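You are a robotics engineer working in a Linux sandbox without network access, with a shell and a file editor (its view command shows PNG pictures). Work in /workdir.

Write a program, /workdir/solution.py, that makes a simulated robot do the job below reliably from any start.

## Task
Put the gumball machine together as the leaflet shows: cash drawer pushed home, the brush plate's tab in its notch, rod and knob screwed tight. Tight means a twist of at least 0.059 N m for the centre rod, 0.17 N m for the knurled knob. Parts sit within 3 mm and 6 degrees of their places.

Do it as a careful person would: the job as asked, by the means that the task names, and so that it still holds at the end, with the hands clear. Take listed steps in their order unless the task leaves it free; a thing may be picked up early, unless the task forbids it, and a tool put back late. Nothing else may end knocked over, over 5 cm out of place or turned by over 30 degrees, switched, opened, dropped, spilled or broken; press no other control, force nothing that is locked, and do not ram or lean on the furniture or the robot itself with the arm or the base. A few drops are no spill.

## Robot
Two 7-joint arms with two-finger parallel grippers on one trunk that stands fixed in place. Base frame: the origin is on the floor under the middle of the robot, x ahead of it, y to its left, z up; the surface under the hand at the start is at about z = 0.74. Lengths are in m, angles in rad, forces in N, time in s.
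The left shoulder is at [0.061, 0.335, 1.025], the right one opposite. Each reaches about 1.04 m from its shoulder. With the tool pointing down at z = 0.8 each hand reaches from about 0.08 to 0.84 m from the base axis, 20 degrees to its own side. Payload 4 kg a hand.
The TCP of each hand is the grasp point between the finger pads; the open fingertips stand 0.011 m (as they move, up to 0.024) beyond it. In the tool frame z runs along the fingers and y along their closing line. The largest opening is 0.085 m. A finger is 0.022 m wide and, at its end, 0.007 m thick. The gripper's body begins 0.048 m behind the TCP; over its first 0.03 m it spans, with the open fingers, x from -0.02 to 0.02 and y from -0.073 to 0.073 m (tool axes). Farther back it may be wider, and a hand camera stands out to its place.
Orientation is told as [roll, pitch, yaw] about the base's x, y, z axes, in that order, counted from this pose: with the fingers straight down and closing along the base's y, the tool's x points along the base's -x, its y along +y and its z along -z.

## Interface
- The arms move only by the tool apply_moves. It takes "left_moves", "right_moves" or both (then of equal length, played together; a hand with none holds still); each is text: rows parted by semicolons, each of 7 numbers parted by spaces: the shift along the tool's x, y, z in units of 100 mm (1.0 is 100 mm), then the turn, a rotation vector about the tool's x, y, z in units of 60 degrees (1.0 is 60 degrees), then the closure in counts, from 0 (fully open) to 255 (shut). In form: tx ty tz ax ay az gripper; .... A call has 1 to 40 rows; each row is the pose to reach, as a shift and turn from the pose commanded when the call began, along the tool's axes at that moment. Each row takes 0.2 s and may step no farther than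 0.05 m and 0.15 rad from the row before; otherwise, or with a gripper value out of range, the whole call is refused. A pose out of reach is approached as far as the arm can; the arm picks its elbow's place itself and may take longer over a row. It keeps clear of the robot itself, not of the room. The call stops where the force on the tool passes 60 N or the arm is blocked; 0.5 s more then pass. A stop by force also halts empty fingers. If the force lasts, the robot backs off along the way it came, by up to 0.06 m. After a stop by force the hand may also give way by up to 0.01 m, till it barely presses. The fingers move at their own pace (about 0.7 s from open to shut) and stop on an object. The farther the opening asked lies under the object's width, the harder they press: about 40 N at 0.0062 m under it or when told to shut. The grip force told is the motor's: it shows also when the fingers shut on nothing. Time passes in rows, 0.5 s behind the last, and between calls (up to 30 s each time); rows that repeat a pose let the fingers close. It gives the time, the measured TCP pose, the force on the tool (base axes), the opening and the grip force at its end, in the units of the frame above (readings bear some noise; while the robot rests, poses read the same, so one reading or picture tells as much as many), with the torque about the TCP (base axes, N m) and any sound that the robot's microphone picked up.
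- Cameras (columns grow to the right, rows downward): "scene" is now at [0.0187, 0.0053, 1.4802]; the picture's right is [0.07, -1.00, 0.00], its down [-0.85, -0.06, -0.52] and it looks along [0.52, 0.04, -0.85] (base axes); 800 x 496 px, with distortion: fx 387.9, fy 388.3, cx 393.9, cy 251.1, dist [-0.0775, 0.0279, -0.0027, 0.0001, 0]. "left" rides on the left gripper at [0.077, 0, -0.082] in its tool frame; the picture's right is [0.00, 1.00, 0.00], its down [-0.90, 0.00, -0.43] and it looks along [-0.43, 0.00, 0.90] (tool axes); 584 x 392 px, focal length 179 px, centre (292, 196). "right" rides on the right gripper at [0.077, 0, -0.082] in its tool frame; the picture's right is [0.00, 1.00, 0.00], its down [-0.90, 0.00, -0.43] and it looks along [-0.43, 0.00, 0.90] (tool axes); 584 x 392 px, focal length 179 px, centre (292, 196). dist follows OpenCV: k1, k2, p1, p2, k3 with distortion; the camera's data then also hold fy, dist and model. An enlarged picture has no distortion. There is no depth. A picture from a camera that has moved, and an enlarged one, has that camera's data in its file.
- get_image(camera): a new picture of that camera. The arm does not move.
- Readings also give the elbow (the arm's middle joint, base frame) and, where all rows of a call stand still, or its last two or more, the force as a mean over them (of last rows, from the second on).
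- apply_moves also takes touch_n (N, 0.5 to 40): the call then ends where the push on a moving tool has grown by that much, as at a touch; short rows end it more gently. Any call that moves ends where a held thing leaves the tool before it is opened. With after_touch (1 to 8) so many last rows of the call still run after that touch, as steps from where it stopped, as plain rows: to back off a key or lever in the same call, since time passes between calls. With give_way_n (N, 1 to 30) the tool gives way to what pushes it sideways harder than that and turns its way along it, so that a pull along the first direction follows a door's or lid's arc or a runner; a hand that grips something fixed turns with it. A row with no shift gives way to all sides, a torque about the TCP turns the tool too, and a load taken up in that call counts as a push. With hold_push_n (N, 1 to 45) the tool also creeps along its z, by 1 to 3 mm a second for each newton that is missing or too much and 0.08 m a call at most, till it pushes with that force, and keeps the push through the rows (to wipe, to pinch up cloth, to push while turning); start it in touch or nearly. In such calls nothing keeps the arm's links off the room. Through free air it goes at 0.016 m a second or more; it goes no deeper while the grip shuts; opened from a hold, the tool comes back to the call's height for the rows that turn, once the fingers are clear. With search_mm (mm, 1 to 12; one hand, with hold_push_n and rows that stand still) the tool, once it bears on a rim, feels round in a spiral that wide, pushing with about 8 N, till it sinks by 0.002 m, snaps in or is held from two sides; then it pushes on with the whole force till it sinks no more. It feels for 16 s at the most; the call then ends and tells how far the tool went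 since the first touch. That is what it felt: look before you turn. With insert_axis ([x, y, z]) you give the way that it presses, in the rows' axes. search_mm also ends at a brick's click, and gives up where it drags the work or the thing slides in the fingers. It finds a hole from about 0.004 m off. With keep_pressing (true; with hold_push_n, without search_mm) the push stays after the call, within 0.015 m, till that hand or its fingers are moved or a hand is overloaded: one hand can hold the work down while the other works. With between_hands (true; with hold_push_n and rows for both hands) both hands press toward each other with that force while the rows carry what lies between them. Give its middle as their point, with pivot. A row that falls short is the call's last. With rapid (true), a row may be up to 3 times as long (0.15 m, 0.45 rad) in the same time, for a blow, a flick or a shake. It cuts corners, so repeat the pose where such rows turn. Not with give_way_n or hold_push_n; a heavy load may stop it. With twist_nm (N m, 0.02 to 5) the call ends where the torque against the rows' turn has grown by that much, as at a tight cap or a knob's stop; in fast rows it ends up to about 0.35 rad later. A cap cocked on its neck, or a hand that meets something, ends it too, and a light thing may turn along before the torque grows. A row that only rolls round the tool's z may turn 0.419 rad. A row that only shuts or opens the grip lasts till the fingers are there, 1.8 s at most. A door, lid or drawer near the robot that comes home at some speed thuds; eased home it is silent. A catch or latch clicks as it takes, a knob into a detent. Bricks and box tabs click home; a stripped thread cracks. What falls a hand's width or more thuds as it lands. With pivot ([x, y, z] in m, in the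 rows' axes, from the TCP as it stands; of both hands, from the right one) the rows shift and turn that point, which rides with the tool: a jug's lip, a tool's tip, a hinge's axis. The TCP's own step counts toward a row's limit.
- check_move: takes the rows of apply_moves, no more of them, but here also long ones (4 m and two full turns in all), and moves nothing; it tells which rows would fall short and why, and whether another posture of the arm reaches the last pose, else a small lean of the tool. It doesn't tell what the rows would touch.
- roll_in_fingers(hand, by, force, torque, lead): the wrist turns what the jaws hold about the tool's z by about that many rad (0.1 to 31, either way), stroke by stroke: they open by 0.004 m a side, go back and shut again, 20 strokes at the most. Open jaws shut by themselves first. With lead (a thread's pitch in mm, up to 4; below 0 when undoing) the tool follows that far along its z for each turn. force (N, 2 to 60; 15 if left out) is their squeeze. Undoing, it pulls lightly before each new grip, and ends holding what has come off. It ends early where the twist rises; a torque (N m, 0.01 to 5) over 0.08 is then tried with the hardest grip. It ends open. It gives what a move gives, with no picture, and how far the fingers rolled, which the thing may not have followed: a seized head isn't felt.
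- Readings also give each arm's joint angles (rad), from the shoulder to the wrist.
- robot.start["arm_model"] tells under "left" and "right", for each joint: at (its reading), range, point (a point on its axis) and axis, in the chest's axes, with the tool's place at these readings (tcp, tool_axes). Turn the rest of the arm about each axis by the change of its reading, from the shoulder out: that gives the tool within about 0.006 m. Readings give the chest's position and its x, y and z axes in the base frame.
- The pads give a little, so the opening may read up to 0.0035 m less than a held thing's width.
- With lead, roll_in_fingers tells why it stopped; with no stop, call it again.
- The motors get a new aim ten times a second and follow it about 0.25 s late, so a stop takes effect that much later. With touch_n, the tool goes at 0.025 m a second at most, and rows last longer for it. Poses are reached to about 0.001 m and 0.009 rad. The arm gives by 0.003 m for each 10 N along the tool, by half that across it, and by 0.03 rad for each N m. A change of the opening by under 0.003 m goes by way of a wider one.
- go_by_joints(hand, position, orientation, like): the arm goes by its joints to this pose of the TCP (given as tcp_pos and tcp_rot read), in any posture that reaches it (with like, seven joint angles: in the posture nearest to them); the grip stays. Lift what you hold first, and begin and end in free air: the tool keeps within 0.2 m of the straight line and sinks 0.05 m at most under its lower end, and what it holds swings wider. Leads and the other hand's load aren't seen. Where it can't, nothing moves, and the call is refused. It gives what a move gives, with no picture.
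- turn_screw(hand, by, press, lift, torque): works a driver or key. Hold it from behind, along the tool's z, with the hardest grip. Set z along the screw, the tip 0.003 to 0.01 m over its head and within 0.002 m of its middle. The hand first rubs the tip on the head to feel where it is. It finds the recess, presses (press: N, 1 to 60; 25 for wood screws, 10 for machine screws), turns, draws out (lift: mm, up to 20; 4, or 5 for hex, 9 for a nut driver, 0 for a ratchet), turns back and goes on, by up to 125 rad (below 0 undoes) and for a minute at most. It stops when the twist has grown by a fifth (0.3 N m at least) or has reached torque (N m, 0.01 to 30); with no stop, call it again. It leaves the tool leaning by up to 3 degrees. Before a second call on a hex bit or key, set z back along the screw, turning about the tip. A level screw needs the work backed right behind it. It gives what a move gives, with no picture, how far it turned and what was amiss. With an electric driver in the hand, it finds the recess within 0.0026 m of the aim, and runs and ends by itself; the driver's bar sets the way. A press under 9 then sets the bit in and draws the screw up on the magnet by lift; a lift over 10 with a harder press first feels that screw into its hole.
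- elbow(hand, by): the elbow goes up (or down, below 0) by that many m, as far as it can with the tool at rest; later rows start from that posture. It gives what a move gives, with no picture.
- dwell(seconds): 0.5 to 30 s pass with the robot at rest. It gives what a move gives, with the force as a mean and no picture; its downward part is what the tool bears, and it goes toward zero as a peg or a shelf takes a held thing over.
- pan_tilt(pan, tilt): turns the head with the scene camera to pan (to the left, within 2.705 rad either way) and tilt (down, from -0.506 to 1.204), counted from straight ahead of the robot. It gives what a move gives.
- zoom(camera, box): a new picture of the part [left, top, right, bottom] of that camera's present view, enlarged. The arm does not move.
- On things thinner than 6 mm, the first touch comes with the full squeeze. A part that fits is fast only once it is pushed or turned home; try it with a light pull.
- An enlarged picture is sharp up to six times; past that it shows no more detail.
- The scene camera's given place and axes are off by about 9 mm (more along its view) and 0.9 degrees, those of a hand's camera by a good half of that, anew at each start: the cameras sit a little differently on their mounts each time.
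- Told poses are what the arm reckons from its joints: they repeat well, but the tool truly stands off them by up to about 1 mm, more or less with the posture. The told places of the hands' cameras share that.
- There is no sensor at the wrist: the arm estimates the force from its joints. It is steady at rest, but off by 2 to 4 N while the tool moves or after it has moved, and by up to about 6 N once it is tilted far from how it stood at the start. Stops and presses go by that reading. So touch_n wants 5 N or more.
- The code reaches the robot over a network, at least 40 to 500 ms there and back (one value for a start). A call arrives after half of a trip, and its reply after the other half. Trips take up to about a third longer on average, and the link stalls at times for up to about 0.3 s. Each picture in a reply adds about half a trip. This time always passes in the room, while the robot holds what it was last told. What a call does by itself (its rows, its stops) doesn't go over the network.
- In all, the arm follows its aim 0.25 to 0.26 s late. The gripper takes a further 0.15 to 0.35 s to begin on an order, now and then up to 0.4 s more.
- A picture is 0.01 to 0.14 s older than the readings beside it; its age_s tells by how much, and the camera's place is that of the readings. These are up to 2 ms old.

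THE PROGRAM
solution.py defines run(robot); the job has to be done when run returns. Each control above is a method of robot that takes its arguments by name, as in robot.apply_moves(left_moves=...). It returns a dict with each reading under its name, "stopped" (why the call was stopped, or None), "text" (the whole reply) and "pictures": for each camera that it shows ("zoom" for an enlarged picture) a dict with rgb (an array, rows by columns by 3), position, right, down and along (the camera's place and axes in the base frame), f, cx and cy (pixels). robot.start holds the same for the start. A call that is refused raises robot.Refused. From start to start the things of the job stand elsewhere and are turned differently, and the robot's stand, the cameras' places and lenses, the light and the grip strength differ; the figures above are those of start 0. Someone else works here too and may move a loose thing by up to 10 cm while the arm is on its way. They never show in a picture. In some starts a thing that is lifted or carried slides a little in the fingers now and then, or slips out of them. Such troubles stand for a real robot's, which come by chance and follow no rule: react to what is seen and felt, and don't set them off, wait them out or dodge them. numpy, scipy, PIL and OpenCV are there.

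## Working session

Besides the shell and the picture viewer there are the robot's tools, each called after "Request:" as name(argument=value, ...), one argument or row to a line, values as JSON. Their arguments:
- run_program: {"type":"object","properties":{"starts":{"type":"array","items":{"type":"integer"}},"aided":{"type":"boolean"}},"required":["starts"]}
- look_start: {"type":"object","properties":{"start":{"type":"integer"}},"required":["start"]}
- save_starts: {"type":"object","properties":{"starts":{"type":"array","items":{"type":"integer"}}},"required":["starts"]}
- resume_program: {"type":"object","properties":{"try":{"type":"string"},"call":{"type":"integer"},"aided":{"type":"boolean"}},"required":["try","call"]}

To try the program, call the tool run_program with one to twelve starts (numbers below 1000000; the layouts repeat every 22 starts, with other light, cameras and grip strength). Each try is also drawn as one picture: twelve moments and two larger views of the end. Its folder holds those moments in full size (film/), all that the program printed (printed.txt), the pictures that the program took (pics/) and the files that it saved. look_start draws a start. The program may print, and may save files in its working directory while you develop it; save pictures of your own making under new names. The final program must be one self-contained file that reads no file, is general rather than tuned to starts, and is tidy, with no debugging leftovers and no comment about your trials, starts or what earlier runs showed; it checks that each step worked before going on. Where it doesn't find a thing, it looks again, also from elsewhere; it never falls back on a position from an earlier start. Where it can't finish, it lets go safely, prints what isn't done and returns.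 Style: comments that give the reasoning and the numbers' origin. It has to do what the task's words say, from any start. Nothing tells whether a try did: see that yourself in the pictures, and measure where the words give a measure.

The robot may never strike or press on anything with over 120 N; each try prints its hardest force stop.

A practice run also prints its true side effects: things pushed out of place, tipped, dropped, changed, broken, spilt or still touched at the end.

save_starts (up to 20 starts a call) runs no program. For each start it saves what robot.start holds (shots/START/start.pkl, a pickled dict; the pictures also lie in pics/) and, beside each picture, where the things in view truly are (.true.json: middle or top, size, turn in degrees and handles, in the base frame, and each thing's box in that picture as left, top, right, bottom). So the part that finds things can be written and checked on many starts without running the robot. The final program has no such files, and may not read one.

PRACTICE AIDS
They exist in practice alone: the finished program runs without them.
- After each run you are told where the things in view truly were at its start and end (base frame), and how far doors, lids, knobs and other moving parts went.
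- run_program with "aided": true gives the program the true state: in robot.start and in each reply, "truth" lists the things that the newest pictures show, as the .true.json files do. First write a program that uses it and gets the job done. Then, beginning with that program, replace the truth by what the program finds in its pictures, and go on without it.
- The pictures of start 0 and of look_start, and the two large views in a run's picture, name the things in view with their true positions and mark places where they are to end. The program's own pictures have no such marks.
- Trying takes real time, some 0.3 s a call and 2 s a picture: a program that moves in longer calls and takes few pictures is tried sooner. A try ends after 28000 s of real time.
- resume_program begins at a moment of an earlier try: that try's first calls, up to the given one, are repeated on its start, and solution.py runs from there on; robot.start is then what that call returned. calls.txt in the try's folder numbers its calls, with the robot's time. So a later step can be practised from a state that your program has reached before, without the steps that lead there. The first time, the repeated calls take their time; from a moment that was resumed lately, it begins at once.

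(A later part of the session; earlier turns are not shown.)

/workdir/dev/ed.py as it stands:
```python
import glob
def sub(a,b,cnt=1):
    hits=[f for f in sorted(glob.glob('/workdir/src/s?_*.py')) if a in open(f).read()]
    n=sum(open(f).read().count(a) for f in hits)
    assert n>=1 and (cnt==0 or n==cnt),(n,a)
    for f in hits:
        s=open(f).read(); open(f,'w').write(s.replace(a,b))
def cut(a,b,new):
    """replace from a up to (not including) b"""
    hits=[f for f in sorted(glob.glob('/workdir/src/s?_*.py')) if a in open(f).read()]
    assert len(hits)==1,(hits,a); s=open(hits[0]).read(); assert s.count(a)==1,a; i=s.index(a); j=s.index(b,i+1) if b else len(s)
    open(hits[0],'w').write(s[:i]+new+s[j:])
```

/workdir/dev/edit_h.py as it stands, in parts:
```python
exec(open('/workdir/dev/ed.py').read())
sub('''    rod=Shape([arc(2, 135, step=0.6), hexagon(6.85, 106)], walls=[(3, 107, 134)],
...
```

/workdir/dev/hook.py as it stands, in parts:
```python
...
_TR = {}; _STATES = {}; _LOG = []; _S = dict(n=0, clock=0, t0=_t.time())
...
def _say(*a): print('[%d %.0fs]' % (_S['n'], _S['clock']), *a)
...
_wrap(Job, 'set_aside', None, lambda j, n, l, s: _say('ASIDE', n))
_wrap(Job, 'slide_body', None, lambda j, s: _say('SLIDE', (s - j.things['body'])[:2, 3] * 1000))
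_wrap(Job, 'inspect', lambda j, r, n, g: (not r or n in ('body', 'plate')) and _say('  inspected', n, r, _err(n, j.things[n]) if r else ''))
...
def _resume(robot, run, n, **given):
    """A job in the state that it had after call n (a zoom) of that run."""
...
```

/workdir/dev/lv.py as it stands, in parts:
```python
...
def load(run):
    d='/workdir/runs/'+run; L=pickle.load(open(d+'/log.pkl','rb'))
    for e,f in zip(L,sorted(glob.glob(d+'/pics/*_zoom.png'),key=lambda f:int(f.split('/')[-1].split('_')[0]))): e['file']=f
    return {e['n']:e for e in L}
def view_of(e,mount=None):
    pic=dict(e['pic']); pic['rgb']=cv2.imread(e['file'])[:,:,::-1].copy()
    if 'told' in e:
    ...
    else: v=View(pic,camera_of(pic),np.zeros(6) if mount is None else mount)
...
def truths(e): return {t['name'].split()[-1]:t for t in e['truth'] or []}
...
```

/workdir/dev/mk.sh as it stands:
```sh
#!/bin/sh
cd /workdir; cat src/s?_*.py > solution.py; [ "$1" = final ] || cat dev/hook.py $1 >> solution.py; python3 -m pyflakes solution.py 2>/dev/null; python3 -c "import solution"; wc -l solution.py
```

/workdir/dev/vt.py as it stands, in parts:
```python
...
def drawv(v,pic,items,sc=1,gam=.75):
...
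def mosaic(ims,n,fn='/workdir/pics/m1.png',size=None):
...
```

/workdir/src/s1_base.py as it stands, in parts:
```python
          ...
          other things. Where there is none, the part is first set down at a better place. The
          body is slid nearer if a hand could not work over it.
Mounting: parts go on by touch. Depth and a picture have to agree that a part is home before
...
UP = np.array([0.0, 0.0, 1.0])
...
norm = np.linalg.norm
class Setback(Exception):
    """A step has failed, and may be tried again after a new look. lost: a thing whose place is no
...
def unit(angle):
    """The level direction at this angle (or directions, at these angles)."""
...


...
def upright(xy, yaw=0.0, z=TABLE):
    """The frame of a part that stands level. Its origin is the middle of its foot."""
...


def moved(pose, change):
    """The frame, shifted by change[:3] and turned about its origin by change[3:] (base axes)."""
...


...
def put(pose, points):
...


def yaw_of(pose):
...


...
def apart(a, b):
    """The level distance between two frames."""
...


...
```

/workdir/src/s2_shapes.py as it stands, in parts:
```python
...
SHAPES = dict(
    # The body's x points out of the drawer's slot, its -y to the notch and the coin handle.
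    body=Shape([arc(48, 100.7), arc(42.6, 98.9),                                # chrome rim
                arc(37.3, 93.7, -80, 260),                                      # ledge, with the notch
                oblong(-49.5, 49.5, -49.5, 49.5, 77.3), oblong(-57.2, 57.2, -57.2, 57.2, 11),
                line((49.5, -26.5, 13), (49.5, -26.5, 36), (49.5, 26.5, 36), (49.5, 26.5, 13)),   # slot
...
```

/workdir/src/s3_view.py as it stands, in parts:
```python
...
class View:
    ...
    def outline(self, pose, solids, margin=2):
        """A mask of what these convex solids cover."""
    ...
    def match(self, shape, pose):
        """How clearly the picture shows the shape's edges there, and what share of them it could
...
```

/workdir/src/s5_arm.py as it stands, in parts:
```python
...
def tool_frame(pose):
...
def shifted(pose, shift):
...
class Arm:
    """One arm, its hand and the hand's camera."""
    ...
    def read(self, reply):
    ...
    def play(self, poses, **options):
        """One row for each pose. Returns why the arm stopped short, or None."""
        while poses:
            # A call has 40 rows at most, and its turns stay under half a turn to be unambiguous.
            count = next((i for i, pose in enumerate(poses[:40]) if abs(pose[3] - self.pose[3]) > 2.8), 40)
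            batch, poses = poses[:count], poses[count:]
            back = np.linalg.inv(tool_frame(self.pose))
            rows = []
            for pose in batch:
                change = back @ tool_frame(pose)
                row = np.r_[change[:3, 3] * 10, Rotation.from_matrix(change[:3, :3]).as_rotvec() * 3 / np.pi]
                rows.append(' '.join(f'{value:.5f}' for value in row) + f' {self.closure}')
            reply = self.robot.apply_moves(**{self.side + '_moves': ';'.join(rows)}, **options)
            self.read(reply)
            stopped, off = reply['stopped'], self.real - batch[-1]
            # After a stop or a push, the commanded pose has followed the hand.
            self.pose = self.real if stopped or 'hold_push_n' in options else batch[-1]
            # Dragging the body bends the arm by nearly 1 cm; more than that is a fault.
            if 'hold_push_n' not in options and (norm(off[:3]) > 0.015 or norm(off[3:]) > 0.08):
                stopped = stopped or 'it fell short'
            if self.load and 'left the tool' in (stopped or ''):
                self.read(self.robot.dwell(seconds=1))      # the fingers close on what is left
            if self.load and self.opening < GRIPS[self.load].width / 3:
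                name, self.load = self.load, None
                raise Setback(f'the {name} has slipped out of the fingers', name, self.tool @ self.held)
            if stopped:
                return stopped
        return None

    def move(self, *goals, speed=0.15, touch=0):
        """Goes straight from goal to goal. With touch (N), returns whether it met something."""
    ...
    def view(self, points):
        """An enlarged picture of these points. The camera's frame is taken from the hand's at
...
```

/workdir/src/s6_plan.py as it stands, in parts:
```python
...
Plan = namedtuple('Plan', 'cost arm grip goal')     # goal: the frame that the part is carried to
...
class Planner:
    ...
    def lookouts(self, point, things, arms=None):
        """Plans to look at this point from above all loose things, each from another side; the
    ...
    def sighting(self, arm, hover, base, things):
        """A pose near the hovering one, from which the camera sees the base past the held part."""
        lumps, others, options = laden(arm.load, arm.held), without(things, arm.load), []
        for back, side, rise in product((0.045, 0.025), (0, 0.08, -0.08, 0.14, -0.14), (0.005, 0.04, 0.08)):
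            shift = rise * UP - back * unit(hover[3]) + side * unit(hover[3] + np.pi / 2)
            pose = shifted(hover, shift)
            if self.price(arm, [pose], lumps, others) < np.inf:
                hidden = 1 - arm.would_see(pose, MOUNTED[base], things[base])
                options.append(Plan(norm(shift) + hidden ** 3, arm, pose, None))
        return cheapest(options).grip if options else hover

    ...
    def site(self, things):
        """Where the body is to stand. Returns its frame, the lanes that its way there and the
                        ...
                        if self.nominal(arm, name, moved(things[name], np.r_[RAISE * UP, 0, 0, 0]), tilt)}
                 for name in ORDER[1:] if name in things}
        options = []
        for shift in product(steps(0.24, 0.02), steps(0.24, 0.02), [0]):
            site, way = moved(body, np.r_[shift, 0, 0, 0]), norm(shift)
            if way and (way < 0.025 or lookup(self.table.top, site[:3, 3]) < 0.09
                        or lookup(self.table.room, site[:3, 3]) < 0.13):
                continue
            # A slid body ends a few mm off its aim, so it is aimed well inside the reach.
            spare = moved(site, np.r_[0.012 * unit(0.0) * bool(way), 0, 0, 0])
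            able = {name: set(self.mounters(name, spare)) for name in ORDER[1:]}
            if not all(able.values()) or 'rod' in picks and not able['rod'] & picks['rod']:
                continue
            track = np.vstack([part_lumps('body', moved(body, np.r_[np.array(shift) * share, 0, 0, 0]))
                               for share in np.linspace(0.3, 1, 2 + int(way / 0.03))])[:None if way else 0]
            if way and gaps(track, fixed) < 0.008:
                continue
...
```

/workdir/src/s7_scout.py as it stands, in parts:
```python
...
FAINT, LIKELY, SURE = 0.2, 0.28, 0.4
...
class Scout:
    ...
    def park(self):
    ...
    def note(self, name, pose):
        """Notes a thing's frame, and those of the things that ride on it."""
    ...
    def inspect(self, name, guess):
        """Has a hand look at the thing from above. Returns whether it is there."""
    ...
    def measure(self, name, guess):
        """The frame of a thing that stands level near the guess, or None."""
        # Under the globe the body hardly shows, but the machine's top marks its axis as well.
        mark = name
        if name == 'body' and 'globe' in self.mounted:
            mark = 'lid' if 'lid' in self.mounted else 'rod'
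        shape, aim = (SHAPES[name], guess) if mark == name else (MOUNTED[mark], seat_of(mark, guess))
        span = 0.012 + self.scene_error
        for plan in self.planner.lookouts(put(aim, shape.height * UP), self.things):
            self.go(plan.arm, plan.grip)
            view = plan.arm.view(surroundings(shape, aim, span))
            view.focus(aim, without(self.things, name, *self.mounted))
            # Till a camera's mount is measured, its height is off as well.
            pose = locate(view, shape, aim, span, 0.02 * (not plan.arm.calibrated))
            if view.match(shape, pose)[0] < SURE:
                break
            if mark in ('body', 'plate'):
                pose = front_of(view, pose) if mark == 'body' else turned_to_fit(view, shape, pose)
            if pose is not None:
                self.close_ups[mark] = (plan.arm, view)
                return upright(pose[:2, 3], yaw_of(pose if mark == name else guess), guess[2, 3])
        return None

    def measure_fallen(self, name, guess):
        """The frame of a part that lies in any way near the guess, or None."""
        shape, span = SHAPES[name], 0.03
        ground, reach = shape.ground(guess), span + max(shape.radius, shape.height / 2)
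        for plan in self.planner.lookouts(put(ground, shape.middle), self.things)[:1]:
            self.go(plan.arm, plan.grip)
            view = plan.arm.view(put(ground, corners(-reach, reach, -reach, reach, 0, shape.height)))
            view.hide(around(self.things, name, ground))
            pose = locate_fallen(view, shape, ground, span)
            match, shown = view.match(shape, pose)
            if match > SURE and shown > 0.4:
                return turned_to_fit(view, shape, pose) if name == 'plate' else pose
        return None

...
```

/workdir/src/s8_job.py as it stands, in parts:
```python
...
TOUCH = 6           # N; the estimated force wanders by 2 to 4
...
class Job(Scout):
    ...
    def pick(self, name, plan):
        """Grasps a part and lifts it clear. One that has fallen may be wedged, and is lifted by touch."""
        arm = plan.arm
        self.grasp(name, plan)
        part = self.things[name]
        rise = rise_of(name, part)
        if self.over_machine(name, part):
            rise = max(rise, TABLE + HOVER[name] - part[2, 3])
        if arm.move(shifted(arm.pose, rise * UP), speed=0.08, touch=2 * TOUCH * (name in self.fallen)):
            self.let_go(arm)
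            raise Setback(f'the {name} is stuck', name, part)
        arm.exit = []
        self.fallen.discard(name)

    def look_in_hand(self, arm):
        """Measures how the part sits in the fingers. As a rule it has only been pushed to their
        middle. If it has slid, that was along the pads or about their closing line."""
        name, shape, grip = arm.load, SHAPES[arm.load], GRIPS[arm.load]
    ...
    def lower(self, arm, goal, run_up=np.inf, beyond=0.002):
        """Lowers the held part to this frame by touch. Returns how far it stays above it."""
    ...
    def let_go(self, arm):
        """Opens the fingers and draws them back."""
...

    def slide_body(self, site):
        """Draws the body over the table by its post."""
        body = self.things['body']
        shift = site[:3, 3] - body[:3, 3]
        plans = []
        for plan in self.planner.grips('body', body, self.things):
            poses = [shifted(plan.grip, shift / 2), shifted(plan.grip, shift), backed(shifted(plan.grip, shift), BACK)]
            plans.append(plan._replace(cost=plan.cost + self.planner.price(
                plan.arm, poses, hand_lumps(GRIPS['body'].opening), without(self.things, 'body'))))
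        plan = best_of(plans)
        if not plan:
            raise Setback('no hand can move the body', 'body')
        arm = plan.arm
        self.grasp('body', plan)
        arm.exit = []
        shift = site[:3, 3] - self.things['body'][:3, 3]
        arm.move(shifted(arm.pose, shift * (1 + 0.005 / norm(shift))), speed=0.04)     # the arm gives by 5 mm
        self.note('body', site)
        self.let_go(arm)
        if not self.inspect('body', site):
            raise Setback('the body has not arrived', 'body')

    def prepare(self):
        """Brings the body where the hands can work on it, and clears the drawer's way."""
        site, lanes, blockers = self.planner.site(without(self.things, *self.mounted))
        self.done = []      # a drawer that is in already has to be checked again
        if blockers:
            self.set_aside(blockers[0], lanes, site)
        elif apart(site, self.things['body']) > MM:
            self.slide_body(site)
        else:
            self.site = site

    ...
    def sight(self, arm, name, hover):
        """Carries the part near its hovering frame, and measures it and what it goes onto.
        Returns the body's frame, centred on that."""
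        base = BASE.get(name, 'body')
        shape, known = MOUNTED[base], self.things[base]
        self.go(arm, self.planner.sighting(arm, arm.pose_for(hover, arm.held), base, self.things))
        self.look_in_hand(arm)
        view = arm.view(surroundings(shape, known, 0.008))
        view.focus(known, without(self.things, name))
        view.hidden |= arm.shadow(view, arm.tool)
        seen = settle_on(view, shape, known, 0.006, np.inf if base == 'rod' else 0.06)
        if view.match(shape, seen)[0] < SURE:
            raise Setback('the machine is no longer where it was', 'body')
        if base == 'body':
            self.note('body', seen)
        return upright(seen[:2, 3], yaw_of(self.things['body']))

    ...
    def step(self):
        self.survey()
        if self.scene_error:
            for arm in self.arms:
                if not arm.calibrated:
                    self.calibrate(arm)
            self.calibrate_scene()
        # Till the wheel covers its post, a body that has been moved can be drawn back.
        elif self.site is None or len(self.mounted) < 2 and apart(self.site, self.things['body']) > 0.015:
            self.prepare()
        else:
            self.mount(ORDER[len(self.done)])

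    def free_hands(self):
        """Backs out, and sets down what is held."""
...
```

```bash
cd /workdir; for s in 24 25 26 27; do echo "== $s"; grep -E "Trying|MOVED|DOUBT|HUNT|ASIDE|SLIDE|PUT|!|fallen|calibrated|scene|Trace" runs/025_start$s/printed.txt | cut -c1-220; done; python3 dev/lv.py 025_start26 3 259 283 296 338 268 222
```

```text
== 24
[55 142s] calibrated left [ -4.3   0.1   8.4  -5.6  -1.4 -11.1]
[75 204s] calibrated right [-0.5 -2.9  4.4  1.4  2.3  7.2]
[77 212s] scene [ 4.9 -4.1  5.1 -4.  -7.6 -5.7] | body [0.6 0.7 0. ] y-0.2 rod [ 1.  -0.1  0. ] y-0.2 block [ 1.  -0.1  0. ] y-0.2 lid [-0.  0.  0.] wheel [0.9 0.2 0. ] drawer [1.1 0.1 0. ] y0.1 ring [-0.  -0.2  0. ] pla
[78 212s] SLIDE [-80. -20.]
[122 318s]   MOVED drawer [-22.  12.   1.] yaw 1.0 tilt 0
[245 776s] ASIDE lid
== 25
[55 130s] calibrated left [-6.7 -2.1  1.3  7.3  2.  -2. ]
[75 186s] calibrated right [-0.2 -6.6  7.   2.8 -5.5 -0.8]
[77 193s] scene [ 1.6  5.3  4.3 -3.   9.3  1.3] | body [-0.6  0.4  0. ] y0.0 rod [0.1 0.4 0. ] y-0.1 block [0.1 0.4 0. ] y-0.1 lid [1.4 0.3 0. ] wheel [ 0.1 -0.4  0. ] drawer [0.  0.9 0. ] y-0.5 ring [0.9 0.6 0. ] plate 
[78 193s] SLIDE [-40.   0.]
[121 290s]   MOVED drawer [ 3. 26.  0.] yaw -1.0 tilt 0
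[189 425s]   ! apply_moves stopped in row 2 (left hand): it sank and bears again, or is held from two sides; the commanded pose is now the measured one []
[200 559s]   MOVED rod [ 0.  0. -3.] yaw -82.0 tilt 0
[254 724s] ASIDE lid
[310 1015s]   ! roll_in_fingers it turns too hard, or the strokes slip, at about 0.19 N m []
== 26
[56 121s] calibrated left [ -0.2  -2.5   8.2  -2.6 -10.4  -0.1]
[79 183s] calibrated right [-0.7  1.3  7.1 10.7 -7.8 -1.4]
[81 190s] scene [-4.2  5.6 -3.7  4.9  2.3  2.8] | body [ 0.2 -0.2  0. ] y-0.1 rod [-0.2 -0.2  0. ] y0.4 block [-0.2 -0.2  0. ] y0.4 lid [0.3 0.  0. ] wheel [-0.1  0.4  0. ] drawer [-0.4  0.4  0. ] y-0.2 ring [0.4 0.3 0. 
[82 190s] SLIDE [-60.  20.]
[126 279s]   MOVED drawer [-19.  17.   0.] yaw 0.0 tilt 0
[204 448s]   ! apply_moves stopped in row 2 (right hand): it sank and bears again, or is held from two sides; the commanded pose is now the measured one []
[216 588s]   MOVED rod [ 0.  0. -3.] yaw 278.0 tilt 0
Trying again: the machine is no longer where it was.
[283 773s] DOUBT body 
[283 773s] PUT BACK lid
[293 802s] HUNT body
Trying again: the body is not to be found.
[333 879s] DOUBT body 
[335 883s] HUNT body
== 27
[58 144s] calibrated left [-3.8 -3.9 -1.3  1.6 -0.9  5.4]
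[78 199s] calibrated right [  2.9  -1.6  -0.3  -4.7 -12.8   9.4]
[80 206s] scene [-2.3  6.2  6.4 -5.8  1.6  5.3] | body [-0.2  0.5  0. ] y0.0 rod [-0.3 -0.2  0. ] y0.4 block [-0.3 -0.2  0. ] y0.4 lid [0.1 0.2 0. ] wheel [-0.2  0.   0. ] drawer [-1. -0.  0.] y0.3 ring [-0.   0.2  0. ] 
[81 206s] SLIDE [-40. -20.]
Trying again: the body has not arrived.
[94 234s] DOUBT body 
[99 251s] SLIDE [-40. -20.]
[145 362s]   MOVED drawer [-13.  24.   0.] yaw 1.0 tilt 0
[225 646s]   MOVED rod [ 0.  0. -3.] yaw 278.0 tilt 0
[255 770s] ASIDE ring
```

View /workdir/pics/m1.png

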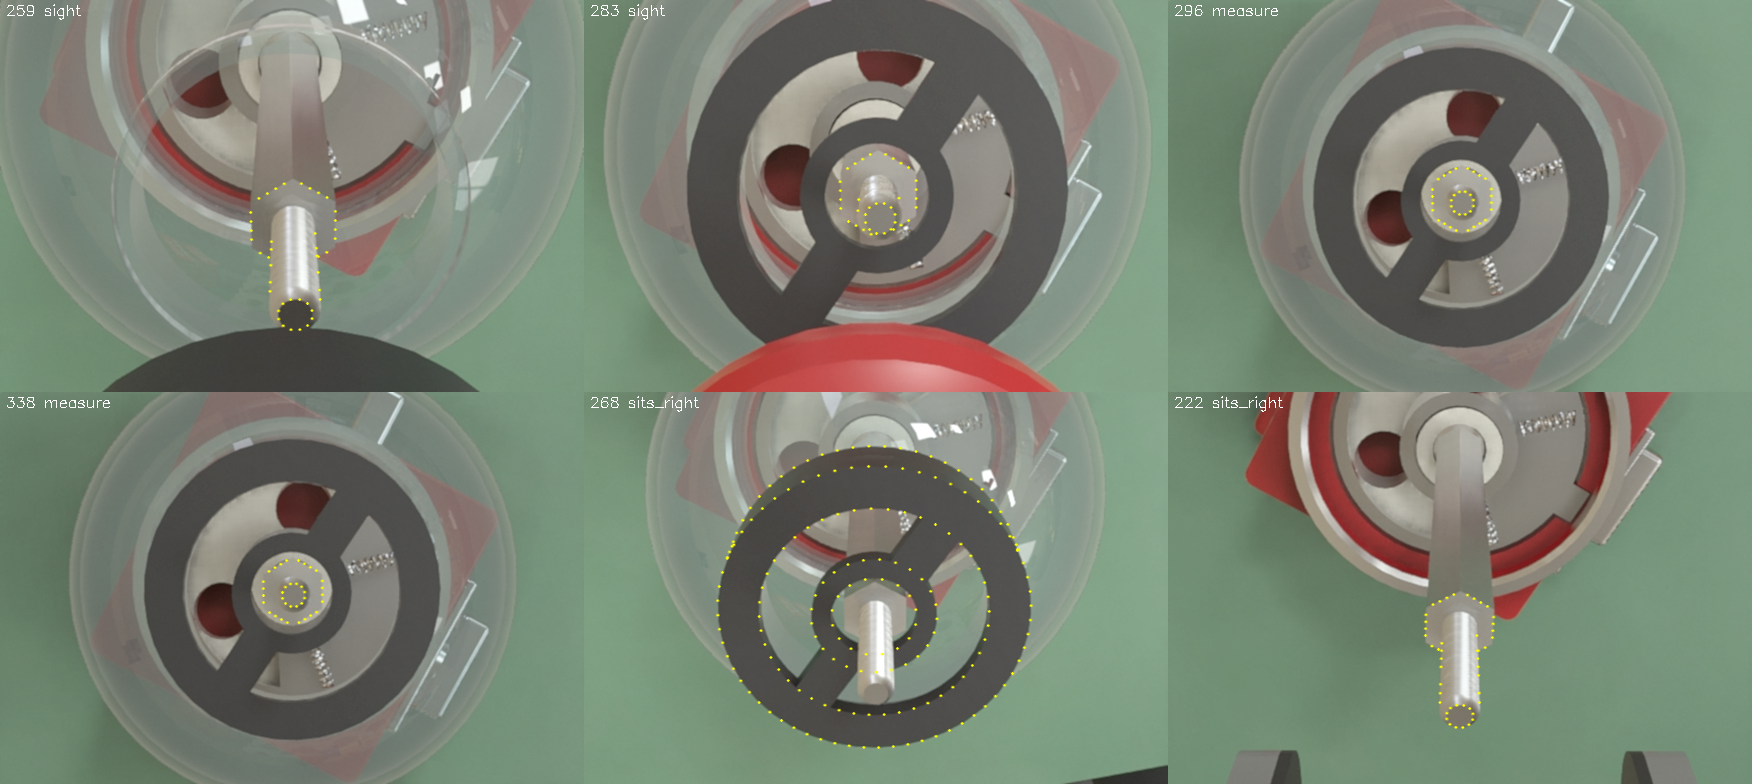

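```bash
cd /workdir; sed -n '/SLIDE/,/GRASP drawer/p' runs/025_start27/printed.txt | cut -c1-200; grep -h "sight\|sits_right" runs/025_start2?/printed.txt | awk '{print $3,$4,$6}' | sort | awk '{k=$1" "$2; a[k]=a[k]" "$3} END{for(k in a) print k, a[k]}' | sort; python3 dev/lv.py 025_start27 3 85 94 98 103
```

```text
[81 206s] SLIDE [-40. -20.]
[81 206s] GRASP body right h 0.61 t 0.00 cost 0.00
[85 218s]   grasp body m 0.78/0.92 lean 0.0 err [-0.2  0.7  0. ] y-0.2 tt0
[88 225s]   opening 14.0
[94 234s]   measure body m 0.14/0.87 lean 0.0 err [-20.7  -9.    0. ] y89.9 tt0
[94 234s]   inspected body False 
Trying again: the body has not arrived.
[94 234s] DOUBT body 
[99 251s]   measure body m 0.69/1.00 lean 0.0 err [-0.4 -0.5  0. ] y179.9 tt0
[99 251s]   inspected body True err [-0.4 -0.5  0. ] y-0.1 tt0
[99 251s] SLIDE [-40. -20.]
[99 251s] GRASP body right h 0.61 t 0.00 cost 0.00
[104 268s]   grasp body m 0.77/0.92 lean 0.0 err [-0.5 -0.2  0. ] y-0.4 tt0
[107 275s]   opening 14.0
[113 284s]   measure body m 0.73/1.00 lean 0.0 err [-0.3 -0.2  0. ] y-0.5 tt0
[113 284s]   inspected body True err [-0.3 -0.2  0. ] y-0.5 tt0
[116 292s] GRASP drawer right h -0.87 t 0.00 cost 0.49
sight body  0.43/0.24 0.44/0.24 0.54/0.41 0.59/1.00 0.59/1.00 0.61/0.43 0.62/0.74 0.63/0.76 0.63/1.00 0.63/1.00 0.66/0.85 0.66/0.86 0.67/0.76 0.67/0.77 0.74/0.93 0.74/0.96 0.76/0.75 0.76/0.77 0.77/0.96 0.78/0.74 0.81/0.73
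sight lid  0.79/1.00 0.81/1.00 0.82/1.00
sight rod  0.38/1.00 0.57/1.00 0.58/0.95 0.74/1.00 0.74/1.00 0.78/0.93 0.78/1.00 0.78/1.00
sits_right globe  0.71/1.00 0.74/1.00 0.75/1.00 0.81/1.00
sits_right knob  0.64/1.00 0.67/1.00 0.71/1.00
sits_right lid  0.78/1.00 0.79/1.00 0.79/1.00
sits_right plate  0.59/1.00 0.62/1.00 0.62/1.00 0.63/1.00
sits_right ring  0.66/1.00 0.67/1.00 0.70/1.00 0.71/1.00
sits_right rod  0.97/1.00 1.03/1.00 1.07/1.00 1.14/1.00
sits_right wheel  0.75/1.00 0.76/1.00 0.81/1.00 0.85/1.00Traceback (most recent call last):
  File "/workdir/dev/lv.py", line 18, in <module>
    e=L[n]; v,pic=view_of(e)
      ~^^^
KeyError: 98
```

```bash
cd /workdir; sed -n 84,100p runs/025_start27/calls.txt | cut -c1-260; python3 - <<'EOF'
exec(open('/workdir/dev/lv.py').read())
L=load('025_start27')
for n in (85,94,96,99,104,113):
    if n in L: print(n,truths(L[n]).get('body',{}).get('centre'),truths(L[n]).get('body',{}).get('yaw'),L[n].get('opening'), L[n].get('tool',np.eye(4))[:3,3])
EOF
python3 dev/lv.py 025_start27 2 85 94 99 104;  grep -h -B3 -A3 "sight body m 0.4[34]" runs/025_start2?/printed.txt | cut -c1-200
```

```text
84 218.0 s dwell
85 218.4 s zoom
86 219.9 s apply_moves
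87 223.3 s apply_moves
88 224.9 s apply_moves
89 227.1 s apply_moves
90 229.5 s apply_moves
91 231.3 s apply_moves
92 233.1 s apply_moves
93 234.4 s dwell
94 234.7 s zoom
95 242.2 s apply_moves
96 242.5 s zoom
97 249.9 s apply_moves
98 251.2 s dwell
99 251.4 s zoom
100 257.2 s apply_moves
85 [0.57, 0.021, 0.797] -62.0 0.0359 [0.575 0.025 0.926]
94 [0.566, 0.022, 0.797] -59.0 0.0364 [ 0.494 -0.025  0.94 ]
96 [0.566, 0.022, 0.797] -59.0 None [0. 0. 0.]
99 [0.566, 0.022, 0.797] -59.0 0.0853 [0.528 0.052 0.94 ]
104 [0.566, 0.022, 0.797] -59.0 0.0364 [0.57  0.025 0.926]
113 [0.533, 0.005, 0.797] -62.0 0.0364 [ 0.489 -0.025  0.94 ]
[105 254s]   look_in_hand drawer m 0.55/0.81 lean 0.3 err [-0.1  0.2  0.6] y-0.1 tt0
[105 254s]   look_in_hand drawer m 0.82/0.81 lean 0.2 err [-0.2 -0.2 -0.4] y-0.3 tt0
[105 254s]   held: grip point at [-0.2 -0.2 18.1] lean 0.2
[107 256s]   sight body m 0.43/0.24 lean 0.0 err [-0.2 -1.3  0. ] y0.8 tt0
[117 275s]   drawer_gap body m 0.68/1.00 lean 0.0 err [ 0.2 -0.6  0. ] y0.3 tt0
[117 275s]   drawer_gap drawer m 0.71/1.00 lean 0.0 err [-0.2 -1.3  0. ] y-0.7 tt0
[117 275s]   gap 27.0
--
[128 321s]   look_in_hand drawer m 0.83/0.79 lean 0.3 err [ 0.  -0.4  0.6] y0.2 tt0
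[128 321s]   look_in_hand drawer m 0.84/0.79 lean 0.3 err [ 0.1 -0.4  0.6] y0.2 tt0
[128 321s]   held: grip point at [-0.3  0.1 17.1] lean 0.3
[130 323s]   sight body m 0.44/0.24 lean 0.0 err [ 0.8 -0.9  0. ] y-0.5 tt0
[141 348s]   drawer_gap body m 0.63/0.97 lean 0.0 err [ 0.  -0.7  0. ] y-1.1 tt0
[141 348s]   drawer_gap drawer m 0.70/1.00 lean 0.0 err [ 0.1 -0.8  0. ] y-0.1 tt0
[141 348s]   gap 27.5
```

View /workdir/pics/m1.png

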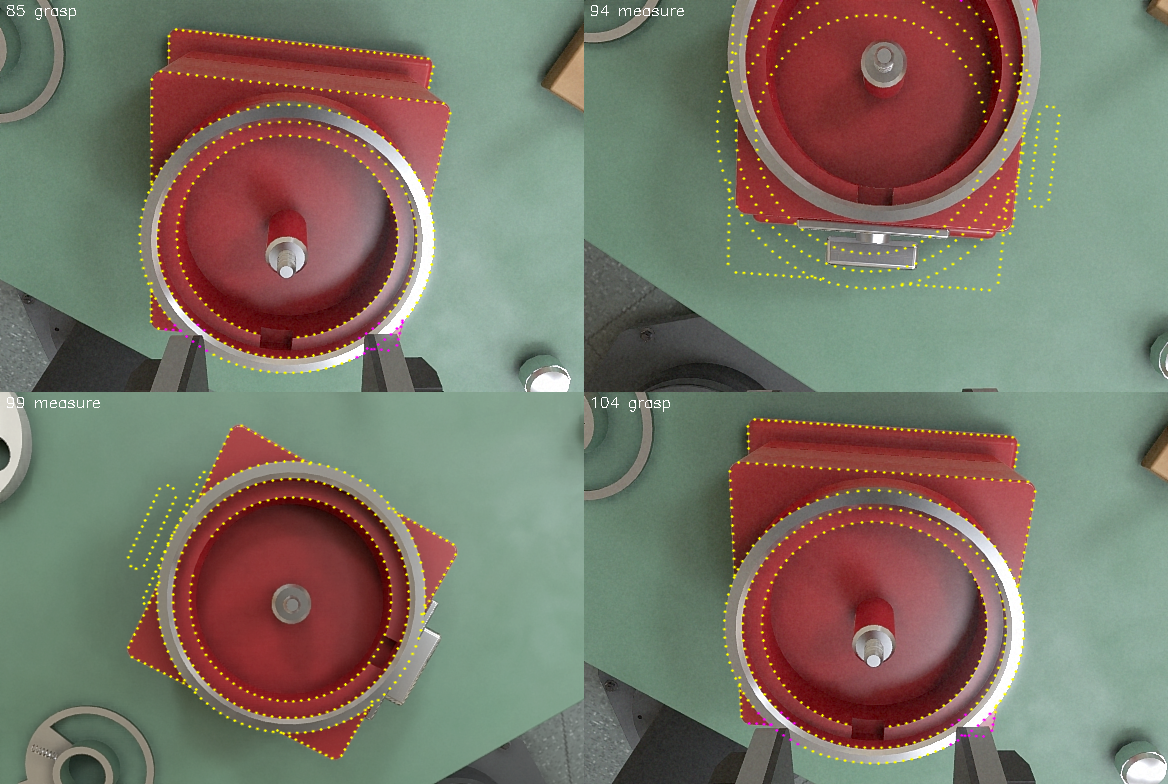

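```bash
cd /workdir; cat > dev/x4.py <<'EOF'
def run(robot):
    print(robot.start['text'])
    for t in robot.start.get('truth') or []:
        if 'body' in t['name']: print(t)
    rep=robot.get_image(camera='right'); rep=robot.get_image(camera='scene')
    print(rep['text'])
    for t in rep.get('truth') or []:
        if 'body' in t['name']: print(t)
EOF
sh dev/mk.sh dev/x4.py
```

```text
2200 solution.py
```

Request:
resume_program(
  try="025_start27",
  call=89,
  aided=true,
)

```text
start 27: the program ran to its end; ended at 228 s after 2 calls; force stops 0; side effects: gm body is still touched; picture: runs/026_start27/film.png
truly, at the start (base frame, m): gumball machine body middle [0.57, 0.021, 0.797], turned -62.0 degrees; cash drawer middle [0.554, -0.286, 0.752], turned 130.0 degrees; dispensing wheel middle [0.727, 0.125, 0.753], turned 123.0 degrees; brush plate middle [0.548, 0.173, 0.747], turned 167.0 degrees; machine globe middle [0.685, 0.253, 0.796], turned -88.0 degrees; top ring middle [0.817, -0.007, 0.746], turned -91.0 degrees; machine lid middle [0.75, -0.261, 0.753], turned -95.0 degrees; centre rod middle [0.705, -0.081, 0.819], turned -85.0 degrees; knurled knob middle [0.556, -0.163, 0.749], turned 171.0 degrees; peg block middle [0.705, -0.081, 0.753], turned -85.0 degrees
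truly, at the end (base frame, m): gumball machine body middle [0.547, 0.01, 0.81], turned -61.0 degrees; cash drawer middle [0.554, -0.286, 0.752], turned 130.0 degrees; dispensing wheel middle [0.727, 0.125, 0.753], turned 123.0 degrees; brush plate middle [0.548, 0.173, 0.747], turned 167.0 degrees; machine globe middle [0.685, 0.253, 0.796], turned -88.0 degrees; top ring middle [0.817, -0.007, 0.746], turned -91.0 degrees; machine lid middle [0.75, -0.261, 0.753], turned -95.0 degrees; centre rod middle [0.705, -0.081, 0.819], turned -85.0 degrees; knurled knob middle [0.556, -0.163, 0.749], turned 171.0 degrees; peg block middle [0.705, -0.081, 0.753], turned -85.0 degrees; toffee carton middle [0.93, 0.425, 0.89], turned -93.0 degrees
clock: 227.1
left_tcp_pos: [0.6702, 0.3209, 1.2401]
left_tcp_rot: [-0.003, 0.7, 3.135]
left_ft_force: [-2.1, -0.4, 1.0]
left_torque: [-0.13, -0.21, -0.03]
left_opening: 0.0853
left_grip_force: 0.1
left_joint angles: [0.028, 0.239, 0.014, 1.196, 0.009, 1.007, -0.012]
left_elbow: [0.1602, 0.333, 1.4341]
right_tcp_pos: [0.5385, 0.0052, 0.8623]
right_tcp_rot: [0.014, 0.03, -2.537]
right_ft_force: [10.0, 4.6, 14.3]
right_torque: [-0.11, -0.11, 0.04]
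right_opening: 0.014
right_grip_force: 37.8
right_joint angles: [0.405, 0.834, -0.417, 1.267, 0.365, 1.084, -0.258]
right_elbow: [0.3469, -0.2129, 1.31]
right joints allow a turn about the tool's z of: [3.665, -3.665]
chest position: [-0.0001, -0.0001, 1.0247]
chest axes: [[1.0, 0.0, 0.0], [0.0, 1.0, -0.0001], [0.0, 0.0001, 1.0]]
head pan, tilt: [0.098, 0.852]
{'name': 'gumball machine body', 'centre': [0.547, 0.01, 0.81], 'size': [0.116, 0.128, 0.114], 'yaw': -61.0, 'tilt': 22, 'foot_top_z': [0.734, 0.887]}
taken
{'name': 'gumball machine body', 'centre': [0.547, 0.01, 0.81], 'size': [0.116, 0.128, 0.114], 'yaw': -61.0, 'tilt': 22, 'foot_top_z': [0.734, 0.887]}
```

```bash
cd /workdir; grep -H "sight body m 0.[45]" runs/025_start2?/printed.txt | cut -c1-200; grep -H "GRASP drawer" runs/025_start2?/printed.txt; python3 - <<'EOF'
exec(open('/workdir/dev/lv.py').read())
ims=[]
for s in (24,25,26,27):
    L=load('025_start%d'%s)
    for n,e in L.items():
        if e.get('why')=='sight' and e['load']=='drawer':
            v,pic=view_of(e); v.hidden=v.hidden|v.outline(e['tool']@e['held'],SHAPES['drawer'].solids)
            im=drawv(v,pic,[(SHAPES['body'],e['fits'][0][2])]); cv2.putText(im,'%d %d'%(s,n),(5,15),0,.5,(255,255,255)); ims.append(im)
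mosaic(ims,2,size=(584,392))
EOF
```

```text
runs/025_start24/printed.txt:[107 277s]   sight body m 0.54/0.41 lean 0.0 err [0.6 0.2 0. ] y-0.6 tt0
runs/025_start24/printed.txt:[212 703s]   sight body m 0.59/1.00 lean 0.0 err [ 0.8 -0.3  0. ] y0.3 tt0
runs/025_start25/printed.txt:[107 256s]   sight body m 0.43/0.24 lean 0.0 err [-0.2 -1.3  0. ] y0.8 tt0
runs/025_start26/printed.txt:[237 686s]   sight body m 0.59/1.00 lean 0.0 err [ 0.1 -0.   0. ] y-0.3 tt0
runs/025_start27/printed.txt:[130 323s]   sight body m 0.44/0.24 lean 0.0 err [ 0.8 -0.9  0. ] y-0.5 tt0
runs/025_start24/printed.txt:[94 251s] GRASP drawer right h -0.35 t 0.00 cost 0.65
runs/025_start25/printed.txt:[94 226s] GRASP drawer left h -0.78 t 0.00 cost 0.47
runs/025_start26/printed.txt:[98 221s] GRASP drawer left h -3.16 t 0.00 cost 0.83
runs/025_start27/printed.txt:[116 292s] GRASP drawer right h -0.87 t 0.00 cost 0.49
```

View /workdir/pics/m1.png

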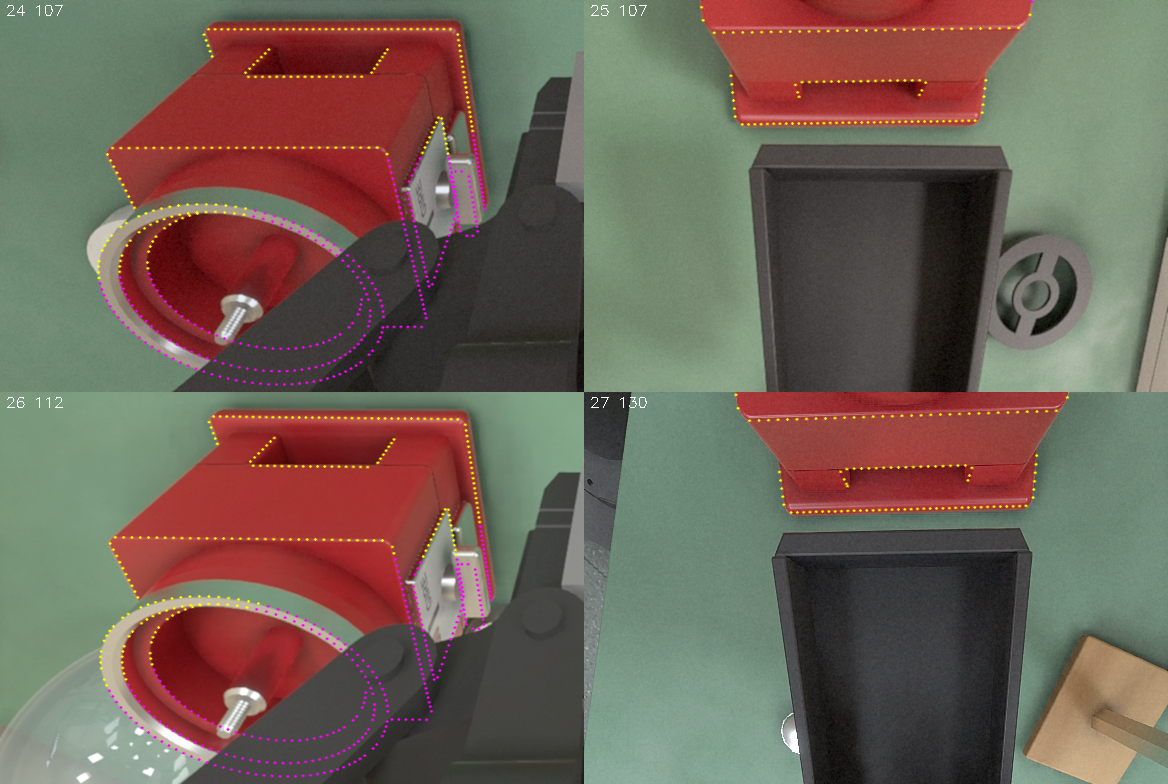

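```bash
cd /workdir; cat > /tmp/e.py <<'EOF'
exec(open('/workdir/dev/ed.py').read())
sub("""product((0.045, 0.025), (0, 0.08, -0.08, 0.14, -0.14), (0.005, 0.04, 0.08)):""",
    """product((0.045, 0.025), (0, 0.04, -0.04, 0.08, -0.08, 0.14, -0.14), (0.005, 0.04, 0.08)):""")
sub("""                options.append(Plan(norm(shift) + hidden ** 3, arm, pose, None))
""","""                # Seen end on, the grey rod hardly shows before the grey parts under it.
                end_on = max(0.035 - apart(tool_frame(pose) @ arm.camera, things[base]), 0) * (base == 'rod')
                options.append(Plan(norm(shift) + hidden ** 3 + 3 * end_on, arm, pose, None))
""")
sub("""        if view.match(shape, seen)[0] < SURE:
            raise Setback('the machine is no longer""","""        if view.match(shape, seen)[0] < LIKELY:
            raise Setback('the machine is no longer""")
sub("""        mark = name
        if name == 'body' and 'globe' in self.mounted:
            mark = 'lid' if 'lid' in self.mounted else 'rod'
""","""        mark = next((top for top in ('lid', 'ring', 'globe') if name == 'body' and top in self.mounted), name)
""")
sub("""        for plan in self.planner.lookouts(put(ground, shape.middle), self.things)[:1]:
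""","""        # From a little in front of it, its sides show as well.
        for plan in self.planner.lookouts(put(ground, shape.middle) - 0.04 * unit(0.0), self.things)[:1]:
""")
sub("def slide_body(self, site):\n        \"\"\"Draws the body over the table by its post.\"\"\"",
    "def shift_body(self, site):\n        \"\"\"Carries the body by its post, just clear of the table: dragged, it would tip.\"\"\"")
sub("self.slide_body(site)","self.shift_body(site)")
cut("""        arm.exit = []
        shift = site[:3, 3] - self.things['body'][:3, 3]""","""        self.let_go(arm)
        if not self.inspect('body', site)""","""        arm.exit = []
        arm.move(shifted(arm.pose, 0.008 * UP), speed=0.02)
        arm.move(shifted(arm.pose, site[:3, 3] - self.things['body'][:3, 3]), speed=0.025, touch=TOUCH + 2)
        self.note('body', upright((arm.tool @ arm.held)[:2, 3], yaw_of(site)))
        self.lower(arm, self.things['body'], beyond=0.001)
""")
sub("""        if not self.inspect('body', site):
            raise Setback('the body has not arrived', 'body')""","""        if not self.inspect('body', self.things['body']) or apart(self.things['body'], site) > 0.012:
            raise Setback('the body has not arrived', 'body')""")
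sub("body is slid nearer if a hand could not work over it.","body is brought nearer if a hand could not work over it.")
sub("# A slid body ends a few mm off its aim","# A shifted body ends a few mm off its aim")
sub("a body that has been moved can be drawn back","a body that has been moved can be brought back")
sub("# Dragging the body bends the arm by nearly 1 cm; more than that is a fault.","# A load bends the arm by some mm; much more than that is a fault.")
EOF
python3 /tmp/e.py; sed -i "s/_wrap(Job, 'slide_body'/_wrap(Job, 'shift_body'/" dev/hook.py
cat > dev/x4.py <<'EOF'
@_dev
def run(robot):
    job=_resume(robot,'025_start27',81)
    op=Arm.move
    def mv(a,*g,**k):
        r=op(a,*g,**k)
        if a.load=='body':
            F=np.array(_S['rep'][a.side+'_ft_force']); job.robot.get_image(camera=a.side); _say('   move',k,r,'F',F,_TR['body'])
        return r
    Arm.move=mv
    for d in ((-.04,-.02),(.07,.0),(-.03,.05),(0,-.06),(-.04,.0)):
        job.shift_body(moved(job.things['body'],np.r_[d,0,0,0,0]))
    job.park()
EOF
sh dev/mk.sh dev/x4.py
```

```text
2207 solution.py
```

Request:
resume_program(
  try="025_start27",
  call=81,
  aided=true,
)

```text
start 27: the program ran to its end; ended at 229 s after 15 calls; force stops 0; side effects: gm body is still touched; picture: runs/027_start27/film.png
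truly, at the start (base frame, m): gumball machine body middle [0.57, 0.021, 0.797], turned -62.0 degrees; cash drawer middle [0.554, -0.286, 0.752], turned 130.0 degrees; dispensing wheel middle [0.727, 0.125, 0.753], turned 123.0 degrees; brush plate middle [0.548, 0.173, 0.747], turned 167.0 degrees; machine globe middle [0.685, 0.253, 0.796], turned -88.0 degrees; top ring middle [0.817, -0.007, 0.746], turned -91.0 degrees; machine lid middle [0.75, -0.261, 0.753], turned -95.0 degrees; centre rod middle [0.705, -0.081, 0.819], turned -85.0 degrees; knurled knob middle [0.556, -0.163, 0.749], turned 171.0 degrees; peg block middle [0.705, -0.081, 0.753], turned -85.0 degrees
truly, at the end (base frame, m): gumball machine body middle [0.566, 0.018, 0.797], turned -62.0 degrees; cash drawer middle [0.554, -0.286, 0.752], turned 130.0 degrees; dispensing wheel middle [0.727, 0.125, 0.753], turned 123.0 degrees; brush plate middle [0.548, 0.173, 0.747], turned 167.0 degrees; machine globe middle [0.685, 0.253, 0.796], turned -88.0 degrees; top ring middle [0.817, -0.007, 0.746], turned -91.0 degrees; machine lid middle [0.75, -0.261, 0.753], turned -95.0 degrees; centre rod middle [0.705, -0.081, 0.819], turned -85.0 degrees; knurled knob middle [0.556, -0.163, 0.749], turned 171.0 degrees; peg block middle [0.705, -0.081, 0.753], turned -85.0 degrees; leaflet middle [1.009, 0.032, 0.873], turned -92.0 degrees; toffee carton middle [0.93, 0.425, 0.89], turned -93.0 degrees
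[81 0s] SLIDE [-40. -20.]
[81 0s] GRASP body right h 0.61 t 0.00 cost 0.00
[85 217s]   grasp body m 0.75/0.92 lean 0.0 err [-0.1  0.5  0. ] y0.1 tt0
[88 224s]   opening 14.0
[90 225s]    move {'speed': 0.02} False F [ 3.1  2.8 -9.5] {'name': 'gumball machine body', 'centre': [0.57, 0.021, 0.797], 'size': [0.116, 0.128, 0.114], 'yaw': -62.0, 'tilt': 0, 'foot_top_z': [0.74, 0.854]}
[92 227s]    move {'speed': 0.025, 'touch': 8} True F [-2.2 -0.8  1.4] {'name': 'gumball machine body', 'centre': [0.566, 0.018, 0.797], 'size': [0.116, 0.128, 0.114], 'yaw': -62.0, 'tilt': 0, 'foot_top_z': [0.74, 0.854]}
[94 228s]    move {'speed': 0.012, 'touch': 6} False F [-4.5 -2.5  1.2] {'name': 'gumball machine body', 'centre': [0.566, 0.018, 0.797], 'size': [0.116, 0.128, 0.114], 'yaw': -62.0, 'tilt': 0, 'foot_top_z': [0.74, 0.854]}
Traceback (most recent call last):
  File "solution.py", line 2190, in run
    try: f(robot)
         ~^^^^^^^
  File "solution.py", line 2206, in run
    job.shift_body(moved(job.things['body'],np.r_[d,0,0,0,0]))
    ~~~~~~~~~~~~~~^^^^^^^^^^^^^^^^^^^^^^^^^^^^^^^^^^^^^^^^^^^^
  File "solution.py", line 2119, in new
    r = old(self, *a, **k)
  File "solution.py", line 1807, in shift_body
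    self.lower(arm, self.things['body'], beyond=0.001)
    ~~~~~~~~~~^^^^^^^^^^^^^^^^^^^^^^^^^^^^^^^^^^^^^^^^
  File "solution.py", line 2120, in new
    if after: after(self, r, *a, **k)
              ~~~~~^^^^^^^^^^^^^^^^^^
  File "solution.py", line 2136, in <lambda>
    _wrap(Job, 'lower', lambda j, r, arm, g, *u, **k: _say('  lowered short %.1f' % (r * 1000), 'off', ((arm.tool @ arm.held) - g)[:2, 3] * 1000, 'F', np.array(_S['rep'][arm.side + '_ft_force'])))
                                                                                                                                                                ~~~~~~~~~^^^^^^^^^^^^^^^^^^^^^^^^
KeyError: 'right_ft_force'

[94 228s] END real 125s cpu 1s
```

```bash
cd /workdir; cat > dev/x4.py <<'EOF'
@_dev
def run(robot):
    job=_resume(robot,'025_start27',81)
    op=Arm.move
    def mv(a,*g,**k):
        r=op(a,*g,**k)
        if a.load=='body':
            rep=_S['rep']; F=np.array(rep[a.side+'_ft_force']); job.robot.get_image(camera=a.side); _S['rep']=rep; t=_TR['body']
            _say('   move',k,r,'F',F,'tool',a.real[:3]*1000,'cmd',a.pose[:3]*1000,'open %.1f'%(a.opening*1000),np.array(t['centre'])*1000,t['yaw'],t['tilt'])
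        return r
    Arm.move=mv
    for d in ((-.04,-.02),(-.04,-.02),(.07,.0),(-.03,.05),(0,-.06),(-.04,.0)):
        try: job.shift_body(moved(job.things['body'],np.r_[d,0,0,0,0]))
        except Setback as e: _say('setback',e); job.free_hands()
    job.park()
EOF
sh dev/mk.sh dev/x4.py
```

```text
2209 solution.py
```

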